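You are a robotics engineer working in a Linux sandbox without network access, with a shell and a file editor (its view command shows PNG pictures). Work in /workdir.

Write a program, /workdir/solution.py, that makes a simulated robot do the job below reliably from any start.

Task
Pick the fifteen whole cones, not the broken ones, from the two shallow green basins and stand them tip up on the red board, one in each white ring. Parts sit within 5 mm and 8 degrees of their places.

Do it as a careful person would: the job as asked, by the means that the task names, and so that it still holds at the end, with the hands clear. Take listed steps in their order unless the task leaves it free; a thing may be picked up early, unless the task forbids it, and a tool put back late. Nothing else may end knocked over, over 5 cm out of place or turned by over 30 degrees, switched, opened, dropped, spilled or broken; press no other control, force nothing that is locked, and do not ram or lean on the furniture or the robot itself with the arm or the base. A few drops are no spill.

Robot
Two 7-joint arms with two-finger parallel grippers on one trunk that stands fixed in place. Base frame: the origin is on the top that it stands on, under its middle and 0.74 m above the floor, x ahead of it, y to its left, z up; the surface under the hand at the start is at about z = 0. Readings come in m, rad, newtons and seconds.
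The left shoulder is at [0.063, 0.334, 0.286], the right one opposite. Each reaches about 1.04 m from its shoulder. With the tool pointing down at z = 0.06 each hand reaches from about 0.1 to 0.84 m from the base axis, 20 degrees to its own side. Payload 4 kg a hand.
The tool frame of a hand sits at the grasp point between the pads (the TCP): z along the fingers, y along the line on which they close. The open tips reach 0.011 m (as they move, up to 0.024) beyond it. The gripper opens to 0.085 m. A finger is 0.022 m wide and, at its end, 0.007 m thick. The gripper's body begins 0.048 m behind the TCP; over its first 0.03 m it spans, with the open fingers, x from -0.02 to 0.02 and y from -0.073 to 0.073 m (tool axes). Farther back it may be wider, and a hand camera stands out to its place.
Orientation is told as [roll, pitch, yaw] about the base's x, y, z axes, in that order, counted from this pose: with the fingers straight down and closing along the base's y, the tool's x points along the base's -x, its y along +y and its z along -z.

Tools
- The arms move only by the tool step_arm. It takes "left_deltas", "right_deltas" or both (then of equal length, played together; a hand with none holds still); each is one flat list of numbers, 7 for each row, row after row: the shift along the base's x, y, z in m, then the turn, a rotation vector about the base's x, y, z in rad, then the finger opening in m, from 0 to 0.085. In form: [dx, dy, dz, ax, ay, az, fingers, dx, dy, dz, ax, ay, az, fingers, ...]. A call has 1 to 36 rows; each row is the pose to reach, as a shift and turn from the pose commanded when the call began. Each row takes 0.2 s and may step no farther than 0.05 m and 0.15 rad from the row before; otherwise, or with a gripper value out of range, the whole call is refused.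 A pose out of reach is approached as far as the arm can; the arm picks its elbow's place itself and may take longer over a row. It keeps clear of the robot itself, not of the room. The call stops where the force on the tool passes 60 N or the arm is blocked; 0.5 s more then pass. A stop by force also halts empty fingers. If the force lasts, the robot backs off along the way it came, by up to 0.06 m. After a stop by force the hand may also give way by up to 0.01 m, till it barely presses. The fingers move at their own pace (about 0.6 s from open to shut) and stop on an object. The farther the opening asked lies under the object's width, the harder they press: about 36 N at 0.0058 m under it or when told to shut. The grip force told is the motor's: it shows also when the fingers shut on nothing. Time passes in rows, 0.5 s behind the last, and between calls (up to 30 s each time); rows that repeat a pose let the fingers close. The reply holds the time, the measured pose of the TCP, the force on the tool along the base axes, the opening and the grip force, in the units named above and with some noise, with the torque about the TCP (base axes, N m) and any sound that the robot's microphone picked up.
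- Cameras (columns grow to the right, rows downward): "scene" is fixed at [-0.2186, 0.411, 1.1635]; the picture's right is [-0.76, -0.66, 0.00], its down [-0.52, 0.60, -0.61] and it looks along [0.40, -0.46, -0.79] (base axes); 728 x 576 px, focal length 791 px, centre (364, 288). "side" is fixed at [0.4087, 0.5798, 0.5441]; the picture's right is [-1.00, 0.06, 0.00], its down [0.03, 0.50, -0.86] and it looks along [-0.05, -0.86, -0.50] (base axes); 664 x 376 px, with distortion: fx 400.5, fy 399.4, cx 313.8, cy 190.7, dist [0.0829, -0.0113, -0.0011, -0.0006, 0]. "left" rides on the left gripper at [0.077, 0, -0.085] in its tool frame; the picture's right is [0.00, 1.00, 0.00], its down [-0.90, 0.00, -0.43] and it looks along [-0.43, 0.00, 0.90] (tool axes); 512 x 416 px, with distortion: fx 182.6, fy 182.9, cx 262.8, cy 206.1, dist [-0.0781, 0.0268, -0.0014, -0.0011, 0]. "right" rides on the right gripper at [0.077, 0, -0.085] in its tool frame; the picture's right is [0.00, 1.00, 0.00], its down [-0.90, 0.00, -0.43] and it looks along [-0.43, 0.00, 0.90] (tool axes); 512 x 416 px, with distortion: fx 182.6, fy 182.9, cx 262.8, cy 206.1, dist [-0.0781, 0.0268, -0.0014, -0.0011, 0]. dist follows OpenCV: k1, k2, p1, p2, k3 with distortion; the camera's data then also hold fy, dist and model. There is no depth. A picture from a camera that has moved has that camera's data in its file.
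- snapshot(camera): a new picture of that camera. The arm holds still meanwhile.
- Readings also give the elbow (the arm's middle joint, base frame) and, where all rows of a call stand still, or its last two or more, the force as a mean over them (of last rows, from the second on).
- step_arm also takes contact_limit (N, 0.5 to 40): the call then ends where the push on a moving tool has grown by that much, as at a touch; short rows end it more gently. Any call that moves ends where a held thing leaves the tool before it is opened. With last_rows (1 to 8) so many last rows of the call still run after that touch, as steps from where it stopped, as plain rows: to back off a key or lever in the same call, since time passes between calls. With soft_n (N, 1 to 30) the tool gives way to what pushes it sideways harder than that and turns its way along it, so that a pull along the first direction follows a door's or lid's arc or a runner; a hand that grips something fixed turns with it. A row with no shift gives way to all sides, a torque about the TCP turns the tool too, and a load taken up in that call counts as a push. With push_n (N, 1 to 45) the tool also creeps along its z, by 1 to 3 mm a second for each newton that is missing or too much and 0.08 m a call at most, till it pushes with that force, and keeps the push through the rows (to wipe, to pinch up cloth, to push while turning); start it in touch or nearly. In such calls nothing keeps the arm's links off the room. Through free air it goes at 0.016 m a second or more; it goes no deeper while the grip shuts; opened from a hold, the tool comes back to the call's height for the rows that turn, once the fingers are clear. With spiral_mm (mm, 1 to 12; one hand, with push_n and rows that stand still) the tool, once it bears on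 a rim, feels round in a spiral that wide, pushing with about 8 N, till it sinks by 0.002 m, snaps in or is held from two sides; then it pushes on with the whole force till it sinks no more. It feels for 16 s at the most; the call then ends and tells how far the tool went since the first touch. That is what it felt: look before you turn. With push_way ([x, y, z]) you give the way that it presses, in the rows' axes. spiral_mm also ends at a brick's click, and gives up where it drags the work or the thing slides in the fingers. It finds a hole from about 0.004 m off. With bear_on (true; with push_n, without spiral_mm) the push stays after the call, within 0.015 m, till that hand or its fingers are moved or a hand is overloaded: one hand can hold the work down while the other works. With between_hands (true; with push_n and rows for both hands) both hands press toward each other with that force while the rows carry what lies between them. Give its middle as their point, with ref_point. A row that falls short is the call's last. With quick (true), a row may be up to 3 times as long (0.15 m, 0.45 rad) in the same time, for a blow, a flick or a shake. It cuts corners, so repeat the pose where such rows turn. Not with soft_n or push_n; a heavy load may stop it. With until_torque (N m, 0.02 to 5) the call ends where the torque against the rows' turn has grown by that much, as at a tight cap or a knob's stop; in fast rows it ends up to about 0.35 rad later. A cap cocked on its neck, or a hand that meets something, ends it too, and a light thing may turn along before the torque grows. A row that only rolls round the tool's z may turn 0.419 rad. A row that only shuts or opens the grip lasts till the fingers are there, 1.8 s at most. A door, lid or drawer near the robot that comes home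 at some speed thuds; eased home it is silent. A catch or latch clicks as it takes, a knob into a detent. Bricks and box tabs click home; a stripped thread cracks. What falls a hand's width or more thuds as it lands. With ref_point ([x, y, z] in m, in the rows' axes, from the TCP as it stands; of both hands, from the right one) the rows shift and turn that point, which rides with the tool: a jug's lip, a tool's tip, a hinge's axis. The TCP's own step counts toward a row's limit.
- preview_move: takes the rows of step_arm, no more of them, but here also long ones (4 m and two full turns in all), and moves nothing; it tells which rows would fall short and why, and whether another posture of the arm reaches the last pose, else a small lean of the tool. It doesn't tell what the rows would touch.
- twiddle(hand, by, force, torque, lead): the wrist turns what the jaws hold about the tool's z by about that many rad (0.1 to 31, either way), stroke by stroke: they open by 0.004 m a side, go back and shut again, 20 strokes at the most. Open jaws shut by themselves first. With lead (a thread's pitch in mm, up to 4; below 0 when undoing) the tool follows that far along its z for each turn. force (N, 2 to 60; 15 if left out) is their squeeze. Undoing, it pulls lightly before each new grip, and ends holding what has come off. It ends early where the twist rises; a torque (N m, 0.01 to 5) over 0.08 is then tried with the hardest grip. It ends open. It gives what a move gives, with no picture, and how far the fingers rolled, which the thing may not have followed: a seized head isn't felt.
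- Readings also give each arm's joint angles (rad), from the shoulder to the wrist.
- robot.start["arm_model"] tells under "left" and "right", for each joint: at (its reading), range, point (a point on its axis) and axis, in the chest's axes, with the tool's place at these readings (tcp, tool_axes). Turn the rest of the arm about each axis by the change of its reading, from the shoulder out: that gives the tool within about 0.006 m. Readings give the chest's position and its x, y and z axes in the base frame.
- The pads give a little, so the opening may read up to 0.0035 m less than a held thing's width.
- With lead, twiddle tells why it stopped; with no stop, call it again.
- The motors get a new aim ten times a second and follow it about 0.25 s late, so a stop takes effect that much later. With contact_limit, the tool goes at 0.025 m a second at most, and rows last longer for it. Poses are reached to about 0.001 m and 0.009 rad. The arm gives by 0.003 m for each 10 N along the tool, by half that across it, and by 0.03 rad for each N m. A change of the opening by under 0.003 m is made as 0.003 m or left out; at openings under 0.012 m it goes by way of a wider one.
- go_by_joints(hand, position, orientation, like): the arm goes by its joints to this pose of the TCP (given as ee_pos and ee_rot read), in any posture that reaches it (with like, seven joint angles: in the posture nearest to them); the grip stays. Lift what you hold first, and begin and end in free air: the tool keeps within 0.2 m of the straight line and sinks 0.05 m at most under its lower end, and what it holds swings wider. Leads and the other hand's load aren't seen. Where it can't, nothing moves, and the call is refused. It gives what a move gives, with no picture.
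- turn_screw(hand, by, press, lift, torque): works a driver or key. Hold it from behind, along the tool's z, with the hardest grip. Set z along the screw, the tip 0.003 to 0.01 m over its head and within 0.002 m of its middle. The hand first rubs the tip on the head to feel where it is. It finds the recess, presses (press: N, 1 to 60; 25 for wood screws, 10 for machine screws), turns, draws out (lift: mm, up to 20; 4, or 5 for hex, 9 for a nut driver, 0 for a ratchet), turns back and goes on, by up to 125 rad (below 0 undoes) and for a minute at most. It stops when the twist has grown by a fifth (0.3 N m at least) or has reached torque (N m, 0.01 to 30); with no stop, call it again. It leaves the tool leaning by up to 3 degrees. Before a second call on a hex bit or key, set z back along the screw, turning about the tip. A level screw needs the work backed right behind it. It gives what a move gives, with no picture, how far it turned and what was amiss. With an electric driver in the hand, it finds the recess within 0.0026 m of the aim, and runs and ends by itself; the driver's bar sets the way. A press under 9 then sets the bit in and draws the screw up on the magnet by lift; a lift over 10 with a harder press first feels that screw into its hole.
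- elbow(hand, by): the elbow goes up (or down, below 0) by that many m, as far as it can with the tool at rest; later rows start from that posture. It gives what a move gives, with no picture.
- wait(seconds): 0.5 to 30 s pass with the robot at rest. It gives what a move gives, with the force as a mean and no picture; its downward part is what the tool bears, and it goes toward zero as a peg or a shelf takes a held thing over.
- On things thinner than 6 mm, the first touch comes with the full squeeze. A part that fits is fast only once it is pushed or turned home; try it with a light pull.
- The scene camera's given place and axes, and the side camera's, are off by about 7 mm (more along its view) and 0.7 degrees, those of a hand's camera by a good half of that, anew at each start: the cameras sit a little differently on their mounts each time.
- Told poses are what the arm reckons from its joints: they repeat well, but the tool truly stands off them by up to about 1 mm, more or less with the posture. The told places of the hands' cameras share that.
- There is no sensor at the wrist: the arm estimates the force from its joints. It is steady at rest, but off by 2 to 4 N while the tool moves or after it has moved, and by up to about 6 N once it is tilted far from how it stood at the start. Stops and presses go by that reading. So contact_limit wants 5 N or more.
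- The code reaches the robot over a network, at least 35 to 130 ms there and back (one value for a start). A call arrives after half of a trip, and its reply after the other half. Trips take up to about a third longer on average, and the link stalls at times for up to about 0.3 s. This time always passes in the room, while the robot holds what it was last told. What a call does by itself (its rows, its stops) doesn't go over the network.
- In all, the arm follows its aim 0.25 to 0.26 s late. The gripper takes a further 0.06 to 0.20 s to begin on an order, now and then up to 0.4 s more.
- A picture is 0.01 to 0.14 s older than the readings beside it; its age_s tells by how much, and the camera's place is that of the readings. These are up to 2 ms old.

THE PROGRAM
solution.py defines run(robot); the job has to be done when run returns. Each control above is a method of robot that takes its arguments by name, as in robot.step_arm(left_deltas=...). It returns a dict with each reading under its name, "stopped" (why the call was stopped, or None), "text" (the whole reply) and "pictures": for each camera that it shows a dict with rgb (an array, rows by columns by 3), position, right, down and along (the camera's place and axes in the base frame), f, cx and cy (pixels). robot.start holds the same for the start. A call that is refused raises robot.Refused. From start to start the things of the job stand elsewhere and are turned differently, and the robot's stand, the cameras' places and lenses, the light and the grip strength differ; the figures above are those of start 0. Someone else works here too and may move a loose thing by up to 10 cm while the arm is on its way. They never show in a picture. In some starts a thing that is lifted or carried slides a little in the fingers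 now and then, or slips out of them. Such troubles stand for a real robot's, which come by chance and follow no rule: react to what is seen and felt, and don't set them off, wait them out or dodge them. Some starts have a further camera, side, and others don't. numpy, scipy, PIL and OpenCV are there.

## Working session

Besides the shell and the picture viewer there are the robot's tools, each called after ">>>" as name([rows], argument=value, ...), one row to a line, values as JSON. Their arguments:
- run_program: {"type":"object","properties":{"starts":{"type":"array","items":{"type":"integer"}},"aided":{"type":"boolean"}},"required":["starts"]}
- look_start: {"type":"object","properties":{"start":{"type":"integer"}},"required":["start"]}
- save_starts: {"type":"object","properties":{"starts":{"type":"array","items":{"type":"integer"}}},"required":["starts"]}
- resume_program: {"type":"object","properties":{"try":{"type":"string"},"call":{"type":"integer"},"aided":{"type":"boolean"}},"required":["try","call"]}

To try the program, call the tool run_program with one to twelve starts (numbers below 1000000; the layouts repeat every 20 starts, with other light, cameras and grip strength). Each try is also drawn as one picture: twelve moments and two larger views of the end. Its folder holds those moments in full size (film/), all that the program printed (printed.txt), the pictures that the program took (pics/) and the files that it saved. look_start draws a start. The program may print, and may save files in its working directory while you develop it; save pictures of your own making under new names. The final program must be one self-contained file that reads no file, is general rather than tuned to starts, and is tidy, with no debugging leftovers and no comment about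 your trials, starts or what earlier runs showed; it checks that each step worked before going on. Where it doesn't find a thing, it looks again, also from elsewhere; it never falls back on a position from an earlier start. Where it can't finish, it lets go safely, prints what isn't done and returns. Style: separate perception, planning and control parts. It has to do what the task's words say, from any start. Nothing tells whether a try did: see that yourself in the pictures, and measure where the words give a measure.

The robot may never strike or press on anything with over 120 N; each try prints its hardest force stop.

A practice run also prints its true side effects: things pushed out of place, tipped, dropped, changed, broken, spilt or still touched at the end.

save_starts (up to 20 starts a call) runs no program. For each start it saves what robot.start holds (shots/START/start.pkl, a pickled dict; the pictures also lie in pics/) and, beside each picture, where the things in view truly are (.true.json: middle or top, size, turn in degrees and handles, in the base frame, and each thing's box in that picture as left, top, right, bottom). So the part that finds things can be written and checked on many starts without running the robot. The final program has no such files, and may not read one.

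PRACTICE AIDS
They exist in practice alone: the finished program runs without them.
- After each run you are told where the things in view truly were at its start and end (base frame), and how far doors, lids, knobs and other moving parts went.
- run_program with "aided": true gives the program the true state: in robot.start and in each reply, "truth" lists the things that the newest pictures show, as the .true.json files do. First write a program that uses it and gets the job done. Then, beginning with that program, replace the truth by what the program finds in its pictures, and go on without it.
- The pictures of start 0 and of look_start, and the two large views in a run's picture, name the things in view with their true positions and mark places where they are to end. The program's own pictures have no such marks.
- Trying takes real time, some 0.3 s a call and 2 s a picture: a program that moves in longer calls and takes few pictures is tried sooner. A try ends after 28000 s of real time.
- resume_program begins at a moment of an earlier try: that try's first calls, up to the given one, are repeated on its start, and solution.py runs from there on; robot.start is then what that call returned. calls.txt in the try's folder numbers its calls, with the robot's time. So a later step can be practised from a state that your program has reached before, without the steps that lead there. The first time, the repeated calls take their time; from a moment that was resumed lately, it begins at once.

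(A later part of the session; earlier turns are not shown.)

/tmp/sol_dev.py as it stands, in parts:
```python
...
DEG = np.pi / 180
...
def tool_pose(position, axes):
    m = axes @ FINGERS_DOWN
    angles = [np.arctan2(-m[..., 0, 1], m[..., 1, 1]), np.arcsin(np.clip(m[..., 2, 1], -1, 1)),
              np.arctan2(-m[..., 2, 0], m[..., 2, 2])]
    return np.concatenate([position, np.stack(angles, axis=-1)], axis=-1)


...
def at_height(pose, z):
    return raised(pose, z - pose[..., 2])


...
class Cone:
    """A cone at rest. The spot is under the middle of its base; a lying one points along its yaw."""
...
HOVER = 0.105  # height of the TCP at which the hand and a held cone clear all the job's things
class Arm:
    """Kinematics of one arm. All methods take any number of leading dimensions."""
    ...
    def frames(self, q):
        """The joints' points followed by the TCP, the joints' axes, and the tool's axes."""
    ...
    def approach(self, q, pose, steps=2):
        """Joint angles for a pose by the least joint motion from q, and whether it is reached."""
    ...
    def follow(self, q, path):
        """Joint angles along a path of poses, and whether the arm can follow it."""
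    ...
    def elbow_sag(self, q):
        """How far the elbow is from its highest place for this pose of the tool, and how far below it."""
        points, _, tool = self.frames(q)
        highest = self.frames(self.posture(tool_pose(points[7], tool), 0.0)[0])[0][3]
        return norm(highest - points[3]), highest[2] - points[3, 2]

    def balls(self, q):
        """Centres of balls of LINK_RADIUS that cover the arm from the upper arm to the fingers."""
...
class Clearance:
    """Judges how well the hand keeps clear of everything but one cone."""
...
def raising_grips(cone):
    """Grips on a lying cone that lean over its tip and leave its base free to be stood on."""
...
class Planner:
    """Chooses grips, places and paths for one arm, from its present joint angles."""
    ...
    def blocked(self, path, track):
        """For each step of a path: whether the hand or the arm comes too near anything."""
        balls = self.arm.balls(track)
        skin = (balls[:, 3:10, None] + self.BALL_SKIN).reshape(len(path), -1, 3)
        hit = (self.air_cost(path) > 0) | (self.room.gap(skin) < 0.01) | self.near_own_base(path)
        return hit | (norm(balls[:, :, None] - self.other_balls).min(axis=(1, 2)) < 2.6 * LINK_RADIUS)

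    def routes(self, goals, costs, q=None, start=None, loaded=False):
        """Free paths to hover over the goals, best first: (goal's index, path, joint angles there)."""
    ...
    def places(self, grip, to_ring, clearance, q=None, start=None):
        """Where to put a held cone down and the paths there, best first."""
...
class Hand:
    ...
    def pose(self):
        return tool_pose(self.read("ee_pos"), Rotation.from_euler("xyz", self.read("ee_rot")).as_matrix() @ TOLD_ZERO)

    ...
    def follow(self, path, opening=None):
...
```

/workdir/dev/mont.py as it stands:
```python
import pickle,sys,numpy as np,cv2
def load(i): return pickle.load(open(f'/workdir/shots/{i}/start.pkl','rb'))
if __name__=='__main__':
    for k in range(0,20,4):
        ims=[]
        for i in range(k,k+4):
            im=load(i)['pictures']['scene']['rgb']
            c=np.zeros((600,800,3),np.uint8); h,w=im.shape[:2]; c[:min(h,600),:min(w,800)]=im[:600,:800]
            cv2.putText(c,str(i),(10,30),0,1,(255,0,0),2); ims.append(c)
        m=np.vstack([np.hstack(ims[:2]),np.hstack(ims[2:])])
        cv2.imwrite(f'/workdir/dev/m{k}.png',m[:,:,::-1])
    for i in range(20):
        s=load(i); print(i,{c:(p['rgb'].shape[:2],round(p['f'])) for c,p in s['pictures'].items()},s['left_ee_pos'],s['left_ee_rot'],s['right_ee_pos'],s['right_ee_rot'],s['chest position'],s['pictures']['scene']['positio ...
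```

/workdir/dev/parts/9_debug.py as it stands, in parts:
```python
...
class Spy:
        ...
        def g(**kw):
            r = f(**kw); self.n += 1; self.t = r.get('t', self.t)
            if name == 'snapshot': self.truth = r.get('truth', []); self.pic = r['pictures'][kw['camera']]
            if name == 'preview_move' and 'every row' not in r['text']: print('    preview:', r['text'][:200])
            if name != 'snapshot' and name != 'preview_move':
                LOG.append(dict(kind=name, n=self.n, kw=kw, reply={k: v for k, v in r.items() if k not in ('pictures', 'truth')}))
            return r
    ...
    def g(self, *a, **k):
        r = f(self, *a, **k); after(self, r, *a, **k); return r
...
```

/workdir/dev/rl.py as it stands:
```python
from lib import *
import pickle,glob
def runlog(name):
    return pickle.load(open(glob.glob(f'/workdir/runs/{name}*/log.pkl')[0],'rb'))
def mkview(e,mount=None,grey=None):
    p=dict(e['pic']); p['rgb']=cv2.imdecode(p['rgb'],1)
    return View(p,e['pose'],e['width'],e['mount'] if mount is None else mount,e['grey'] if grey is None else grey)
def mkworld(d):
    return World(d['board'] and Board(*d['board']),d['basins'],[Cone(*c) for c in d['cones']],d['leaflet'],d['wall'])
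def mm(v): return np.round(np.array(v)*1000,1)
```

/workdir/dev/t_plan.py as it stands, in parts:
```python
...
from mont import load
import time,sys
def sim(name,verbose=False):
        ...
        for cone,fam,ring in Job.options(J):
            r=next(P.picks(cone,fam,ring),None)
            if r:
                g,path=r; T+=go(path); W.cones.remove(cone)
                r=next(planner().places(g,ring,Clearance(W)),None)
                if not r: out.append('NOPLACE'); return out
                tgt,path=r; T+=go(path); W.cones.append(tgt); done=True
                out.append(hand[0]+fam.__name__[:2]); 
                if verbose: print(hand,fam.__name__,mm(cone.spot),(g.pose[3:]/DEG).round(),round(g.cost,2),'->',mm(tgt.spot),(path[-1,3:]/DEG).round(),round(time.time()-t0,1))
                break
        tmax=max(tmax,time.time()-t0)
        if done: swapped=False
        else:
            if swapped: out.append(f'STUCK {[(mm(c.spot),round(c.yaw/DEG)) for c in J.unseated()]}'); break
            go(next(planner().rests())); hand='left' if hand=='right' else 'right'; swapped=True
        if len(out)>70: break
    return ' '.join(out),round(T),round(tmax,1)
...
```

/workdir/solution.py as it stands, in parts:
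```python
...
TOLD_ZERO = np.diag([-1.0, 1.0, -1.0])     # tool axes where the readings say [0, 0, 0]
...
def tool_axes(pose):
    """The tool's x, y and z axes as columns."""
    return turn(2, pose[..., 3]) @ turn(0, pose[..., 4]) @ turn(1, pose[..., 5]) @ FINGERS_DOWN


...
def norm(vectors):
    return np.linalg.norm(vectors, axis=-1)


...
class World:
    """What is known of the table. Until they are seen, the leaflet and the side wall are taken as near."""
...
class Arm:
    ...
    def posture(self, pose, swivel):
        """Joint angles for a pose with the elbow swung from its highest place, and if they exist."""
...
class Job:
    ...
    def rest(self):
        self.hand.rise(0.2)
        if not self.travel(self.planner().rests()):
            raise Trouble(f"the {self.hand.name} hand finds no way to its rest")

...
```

```bash
cd /workdir/dev && sed -i "s/(path\[-1,3:\]\/DEG).round(),round(time.time()-t0,1))/(path[-1,3:]\/DEG).round(),round(tgt.yaw\/DEG),q[hand].round(1),round(time.time()-t0,1))/; s/len(out)>70/len(out)>int(os.environ.get('N',70))/; s/import time,sys/import time,sys,os/" t_plan.py && N=8 python3 t_plan.py 008_start20
```

```text
right raising_grips [220.3 -12.1] [74.  0. 40.] 0 -> [380.  -99.2] [120.  -0. -59.] 120 [-0.6  1.2 -0.9  1.8 -0.1  0.9  2.1] 0.7
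right steep_grips [380.  -99.2] [150.   0.  -0.] 0.0 -> [ 387.1 -339.1] [90.  0.  0.] 60 [ 0.4  0.4  0.6  2.2 -0.4  0.6  2. ] 0.5
right raising_grips [ 173.4 -585.1] [ 4.  0. 40.] 0 -> [ 460.  -339.2] [ 60.  -0. -59.] 60 [-1.5  1.3 -1.1  2.1  0.1  0.4  1.7] 1.9
right steep_grips [ 460.  -339.2] [135.   0.  -0.] 0.0 -> [ 387.1 -299.1] [150.   0.   0.] 75 [ 0.   0.4 -0.1  2.2  0.1  0.6  2.5] 0.5
right raising_grips [ 329.3 -575.5] [-14.   0.  35.] 0.2 -> [160.  -99.2] [135.  -0. -64.] 135 [-0.7  1.3 -1.1  2.3  0.2  0.7  1.8] 1.2
right steep_grips [160.  -99.2] [-150.    0.  -20.] 1.33 -> [ 387.  -259.1] [-255.    0.  -20.] 390 [ 0.2  0.5  0.5  2.1 -0.7  0.9  2.6] 0.4
right shifting_grips [325.5 -25.7] [-168.   11.    0.] 0.92 -> [ 437.3 -109.2] [-212.   11.    0.] 150 [ 0.9  0.7  0.4  1.7 -0.2  1.   2.2] 2.4
right shifting_grips [ 437.3 -109.2] [150.   0.   0.] 0.0 -> [ 437.3 -109.2] [150.  -0.   0.] 150 [ 0.8  0.6  0.4  1.9 -0.3  0.8  2.3] 1.0
right shifting_grips [ 437.3 -109.2] [150.   0.   0.] 0.0 -> [ 437.3 -109.2] [150.  -0.   0.] 150 [ 0.8  0.6  0.4  1.9 -0.3  0.8  2.3] 1.0
008_start20 ('rra rst rra rst rra rst rsh rsh rsh', 46, 2.4) 9
```

```bash
cd /workdir/dev && cat > t1.py <<'EOF'
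from rl import *
from mont import load
s=load(0); A=Arm('right',s); B=Arm('left',s)
L=runlog('008_start20'); e=[e for e in L if e['kind']=='world'][0]; W=mkworld(e['world'])
np.set_printoptions(precision=2,suppress=True,linewidth=200)
q0=A.approach(np.array([0.8,0.6,0.4,1.9,-0.3,0.8,2.3]),np.array([.437,-.109,.105,150*DEG,0,0]),5)[0]; p,_,t=A.frames(q0); P=Planner(A,q0,tool_pose(p[7],t),W,B.balls(e['q']['left']))
print(q0,A.elbow_sag(q0))
c=Cone(np.array((.4373,-.1092)),0.,False,150*DEG); W.cones.append(c)
cl=Clearance(W,c); g=next(raising_grips(c))
paths=P.paths(P.pose,at_height(g.pose[None],HOVER)); tr,fine=A.follow(q0,paths); print(fine); print(tr[0,0,::4]); print(P.blocked(paths[0,0],tr[0,0]))
r=next(P.routes(g.pose[None],np.zeros(1)),None); print(r and r[2])
pl=r and next(P.places(g,False,cl,r[2],r[1][-1]),None); print(pl)
EOF
python3 t1.py
```

```text
[ 0.79  0.57  0.38  1.84 -0.29  0.78  2.36] (np.float64(0.05858861697175712), np.float64(0.004764362598277061))
[[ True False  True False False False False False False False False False False False]]
[[ 0.79  0.57  0.38  1.84 -0.29  0.78  2.36]
 [ 0.96  0.55  0.47  1.92 -0.19  0.66  2.21]
 [ 1.16  0.56  0.6   1.99 -0.09  0.56  2.03]
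 [ 1.37  0.62  0.74  2.04 -0.01  0.49  1.87]
 [ 1.57  0.71  0.88  2.08  0.04  0.44  1.72]
 [ 1.73  0.84  0.99  2.1   0.06  0.42  1.61]]
[False False False False False False False False False False False False False False  True  True  True  True  True  True  True]
None
None
```

```bash
cd /workdir/dev && cat parts/[0-8]*.py > ../solution.py && cat >> ../solution.py <<'EOF'

def run(robot):
    np.set_printoptions(precision=2,suppress=True,linewidth=200)
    job=Job(robot); job.hand,job.idle=job.idle,job.hand; job.rest(); job.hand,job.idle=job.idle,job.hand
    h=job.hand; A=h.arm; rng=np.random.default_rng(1); n=0
    W=World(leaflet=.53,wall=-.8)
    while n<26:
        pose=np.array([rng.uniform(.2,.42),rng.uniform(-.62,.1),.17,rng.uniform(-3.14,3.14),0,rng.choice([0,0,.7,-1.03])])
        q,ok=A.posture(pose,rng.choice([0,0,.4,-.4]))
        if not ok or q[5]<0.2: continue
        tr=np.linspace(h.q,q,30); p,_,t=A.frames(tr); path=tool_pose(p[:,7],t)
        P=Planner(A,h.q,h.pose,W,job.idle.arm.balls(job.idle.q))
        if P.blocked(path,tr).any() or path[:,2].min()<.1: continue
        n+=1; q0=h.q; t0=h.reading['t']
        line=np.linspace(path[0,:3],path[-1,:3],50); dev=norm(path[:,None,:3]-line).min(1).max()
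        try:
            h.reading=robot.go_by_joints(hand='right',position=pose[:3].tolist(),orientation=Rotation.from_matrix(tool_axes(pose)@TOLD_ZERO.T).as_euler('xyz').tolist(),like=q.tolist())
            print(f"dt {h.reading['t']-t0:.1f} dq {q-q0} dev {dev:.2f} dip {path[:,2].min()-.17:.3f} len {norm(np.diff(path[:,:3],axis=0)).sum():.2f} qerr {np.abs(h.q-q).max():.3f} perr {1000*norm(h.pose[:3]-pose[:3]):.1f}",h.reading['stopped'], h.reading['text'][:150] if n<3 else '')
        except robot.Refused as e: print('refused',q-q0,round(dev,2),round(path[:,2].min()-.17,3),e)
EOF
```

```text
(no output)
```

>>> run_program(starts=[0], aided=true)

```text
start 0: the program ran to its end; ended at 182 s after 28 calls; force stops 0; side effects: none; picture: runs/009_start0/film.png
truly, at the start (base frame, m): whole cone middle [0.245, 0.125, 0.01], turned -76.0 degrees; whole cone middle [0.224, 0.007, 0.01], turned -106.0 degrees; whole cone middle [0.292, 0.022, 0.01], turned 0.0 degrees; whole cone middle [0.304, -0.031, 0.01], turned 14.0 degrees; whole cone middle [0.304, 0.082, 0.01], turned 129.0 degrees; whole cone middle [0.307, 0.144, 0.01], turned -8.0 degrees; whole cone middle [0.361, 0.096, 0.01], turned -90.0 degrees; whole cone middle [0.364, 0.02, 0.01], turned 50.0 degrees; whole cone middle [0.209, -0.531, 0.01], turned -24.0 degrees; whole cone middle [0.192, -0.585, 0.01], turned -176.0 degrees; whole cone middle [0.269, -0.66, 0.01], turned 75.0 degrees; whole cone middle [0.267, -0.582, 0.01], turned 100.0 degrees; whole cone middle [0.347, -0.582, 0.01], turned 166.0 degrees; whole cone middle [0.263, -0.503, 0.01], turned -72.0 degrees; whole cone middle [0.323, -0.641, 0.01], turned 98.0 degrees; broken cone middle [0.317, -0.517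, 0.012], turned 87.0 degrees
truly, at the end (base frame, m): whole cone middle [0.245, 0.125, 0.01], turned -76.0 degrees; whole cone middle [0.224, 0.007, 0.01], turned -106.0 degrees; whole cone middle [0.292, 0.022, 0.01], turned 0.0 degrees; whole cone middle [0.304, -0.031, 0.01], turned 14.0 degrees; whole cone middle [0.304, 0.082, 0.01], turned 129.0 degrees; whole cone middle [0.307, 0.144, 0.01], turned -8.0 degrees; whole cone middle [0.361, 0.096, 0.01], turned -90.0 degrees; whole cone middle [0.364, 0.02, 0.01], turned 50.0 degrees; whole cone middle [0.209, -0.531, 0.01], turned -24.0 degrees; whole cone middle [0.192, -0.585, 0.01], turned -176.0 degrees; whole cone middle [0.269, -0.66, 0.01], turned 75.0 degrees; whole cone middle [0.267, -0.582, 0.01], turned 100.0 degrees; whole cone middle [0.347, -0.582, 0.01], turned 166.0 degrees; whole cone middle [0.263, -0.503, 0.01], turned -72.0 degrees; whole cone middle [0.323, -0.641, 0.01], turned 98.0 degrees; ring board middle [0.345, -0.26, 0.006], turned -90.0 degrees
e 
dt 5.6 dq [ 0.6   0.14 -1.07 -0.42  0.38  0.08 -1.7 ] dev 0.10 dip -0.008 len 0.56 qerr 0.014 perr 0.4 None 
dt 2.7 dq [-0.62 -0.57 -0.01  0.75  0.01 -0.18  0.25] dev 0.05 dip 0.000 len 0.34 qerr 0.016 perr 0.7 None 
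dt 7.6 dq [ 0.23  0.62 -0.02 -0.83 -0.    0.21  2.37] dev 0.03 dip 0.000 len 0.31 qerr 0.005 perr 0.2 None 
dt 6.9 dq [-2.49 -0.09 -0.99  0.38  0.44 -0.07 -0.19] dev 0.14 dip -0.009 len 0.70 qerr 0.060 perr 0.5 None 
dt 7.5 dq [ 0.38  0.17  0.21 -0.03 -0.74  0.09 -2.39] dev 0.01 dip -0.012 len 0.24 qerr 0.061 perr 0.3 None 
dt 7.7 dq [ 2.6  -0.01  1.34 -0.32 -0.1   0.05  2.45] dev 0.08 dip -0.055 len 0.50 qerr 0.077 perr 0.5 None 
dt 6.2 dq [-2.18  0.24 -0.61  0.04 -0.13  0.55  1.34] dev 0.08 dip -0.042 len 0.52 qerr 0.010 perr 0.8 None 
dt 2.8 dq [ 0.22 -0.41 -0.01  0.16  0.49 -0.7  -0.12] dev 0.04 dip -0.030 len 0.16 qerr 0.005 perr 0.4 None 
dt 7.3 dq [ 1.05 -0.   -0.01  0.36  0.54  0.23 -2.27] dev 0.03 dip -0.020 len 0.23 qerr 0.010 perr 0.2 None 
dt 7.6 dq [ 2.23 -0.69  1.57  0.12 -0.13 -0.28 -2.51] dev 0.07 dip 0.000 len 0.30 qerr 0.113 perr 0.6 None 
dt 11.4 dq [-3.43  0.62 -2.79 -0.16  0.06  0.05  3.69] dev 0.05 dip -0.009 len 0.22 qerr 0.056 perr 0.4 None 
dt 9.2 dq [ 0.58 -0.05  1.2  -0.24 -0.46 -0.01 -2.92] dev 0.01 dip -0.015 len 0.16 qerr 0.026 perr 0.7 None 
dt 5.1 dq [0.85 0.13 0.03 0.11 0.33 0.41 1.54] dev 0.03 dip -0.019 len 0.20 qerr 0.031 perr 0.7 None 
dt 2.9 dq [ 0.55  0.4   0.03 -0.83 -0.11  0.44  0.04] dev 0.04 dip -0.000 len 0.32 qerr 0.035 perr 0.5 None 
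dt 8.4 dq [-1.13 -0.81  0.04  1.1  -0.27 -0.96 -2.66] dev 0.06 dip -0.000 len 0.37 qerr 0.091 perr 0.7 None 
dt 10.0 dq [ 1.31  0.78  0.45 -0.92  0.2   0.62  3.27] dev 0.06 dip -0.008 len 0.34 qerr 0.057 perr 0.6 None 
dt 3.8 dq [-0.77 -0.22 -1.19  0.25  0.2  -0.35 -1.04] dev 0.04 dip -0.042 len 0.17 qerr 0.030 perr 0.5 None 
dt 6.6 dq [-0.13 -0.72  0.68  0.83 -0.42 -0.27 -2.06] dev 0.05 dip 0.000 len 0.35 qerr 0.104 perr 0.6 None 
dt 3.1 dq [-0.89  0.33  0.09 -0.36  0.01  0.02 -0.59] dev 0.04 dip 0.000 len 0.28 qerr 0.044 perr 0.7 None 
dt 5.3 dq [-0.86 -0.51 -1.18  0.34 -0.35  0.04  1.62] dev 0.04 dip -0.003 len 0.22 qerr 0.045 perr 0.3 None 
dt 5.2 dq [ 1.47  0.94  1.79 -0.66 -0.05  0.71  1.3 ] dev 0.06 dip -0.005 len 0.16 qerr 0.027 perr 0.5 None 
dt 3.8 dq [-0.73  0.03 -1.26 -0.02  0.34 -0.15 -0.8 ] dev 0.02 dip -0.015 len 0.08 qerr 0.051 perr 0.7 None 
dt 5.2 dq [ 1.72 -0.32  1.74  0.38 -0.42 -0.5  -0.81] dev 0.05 dip -0.044 len 0.12 qerr 0.053 perr 0.4 None
```

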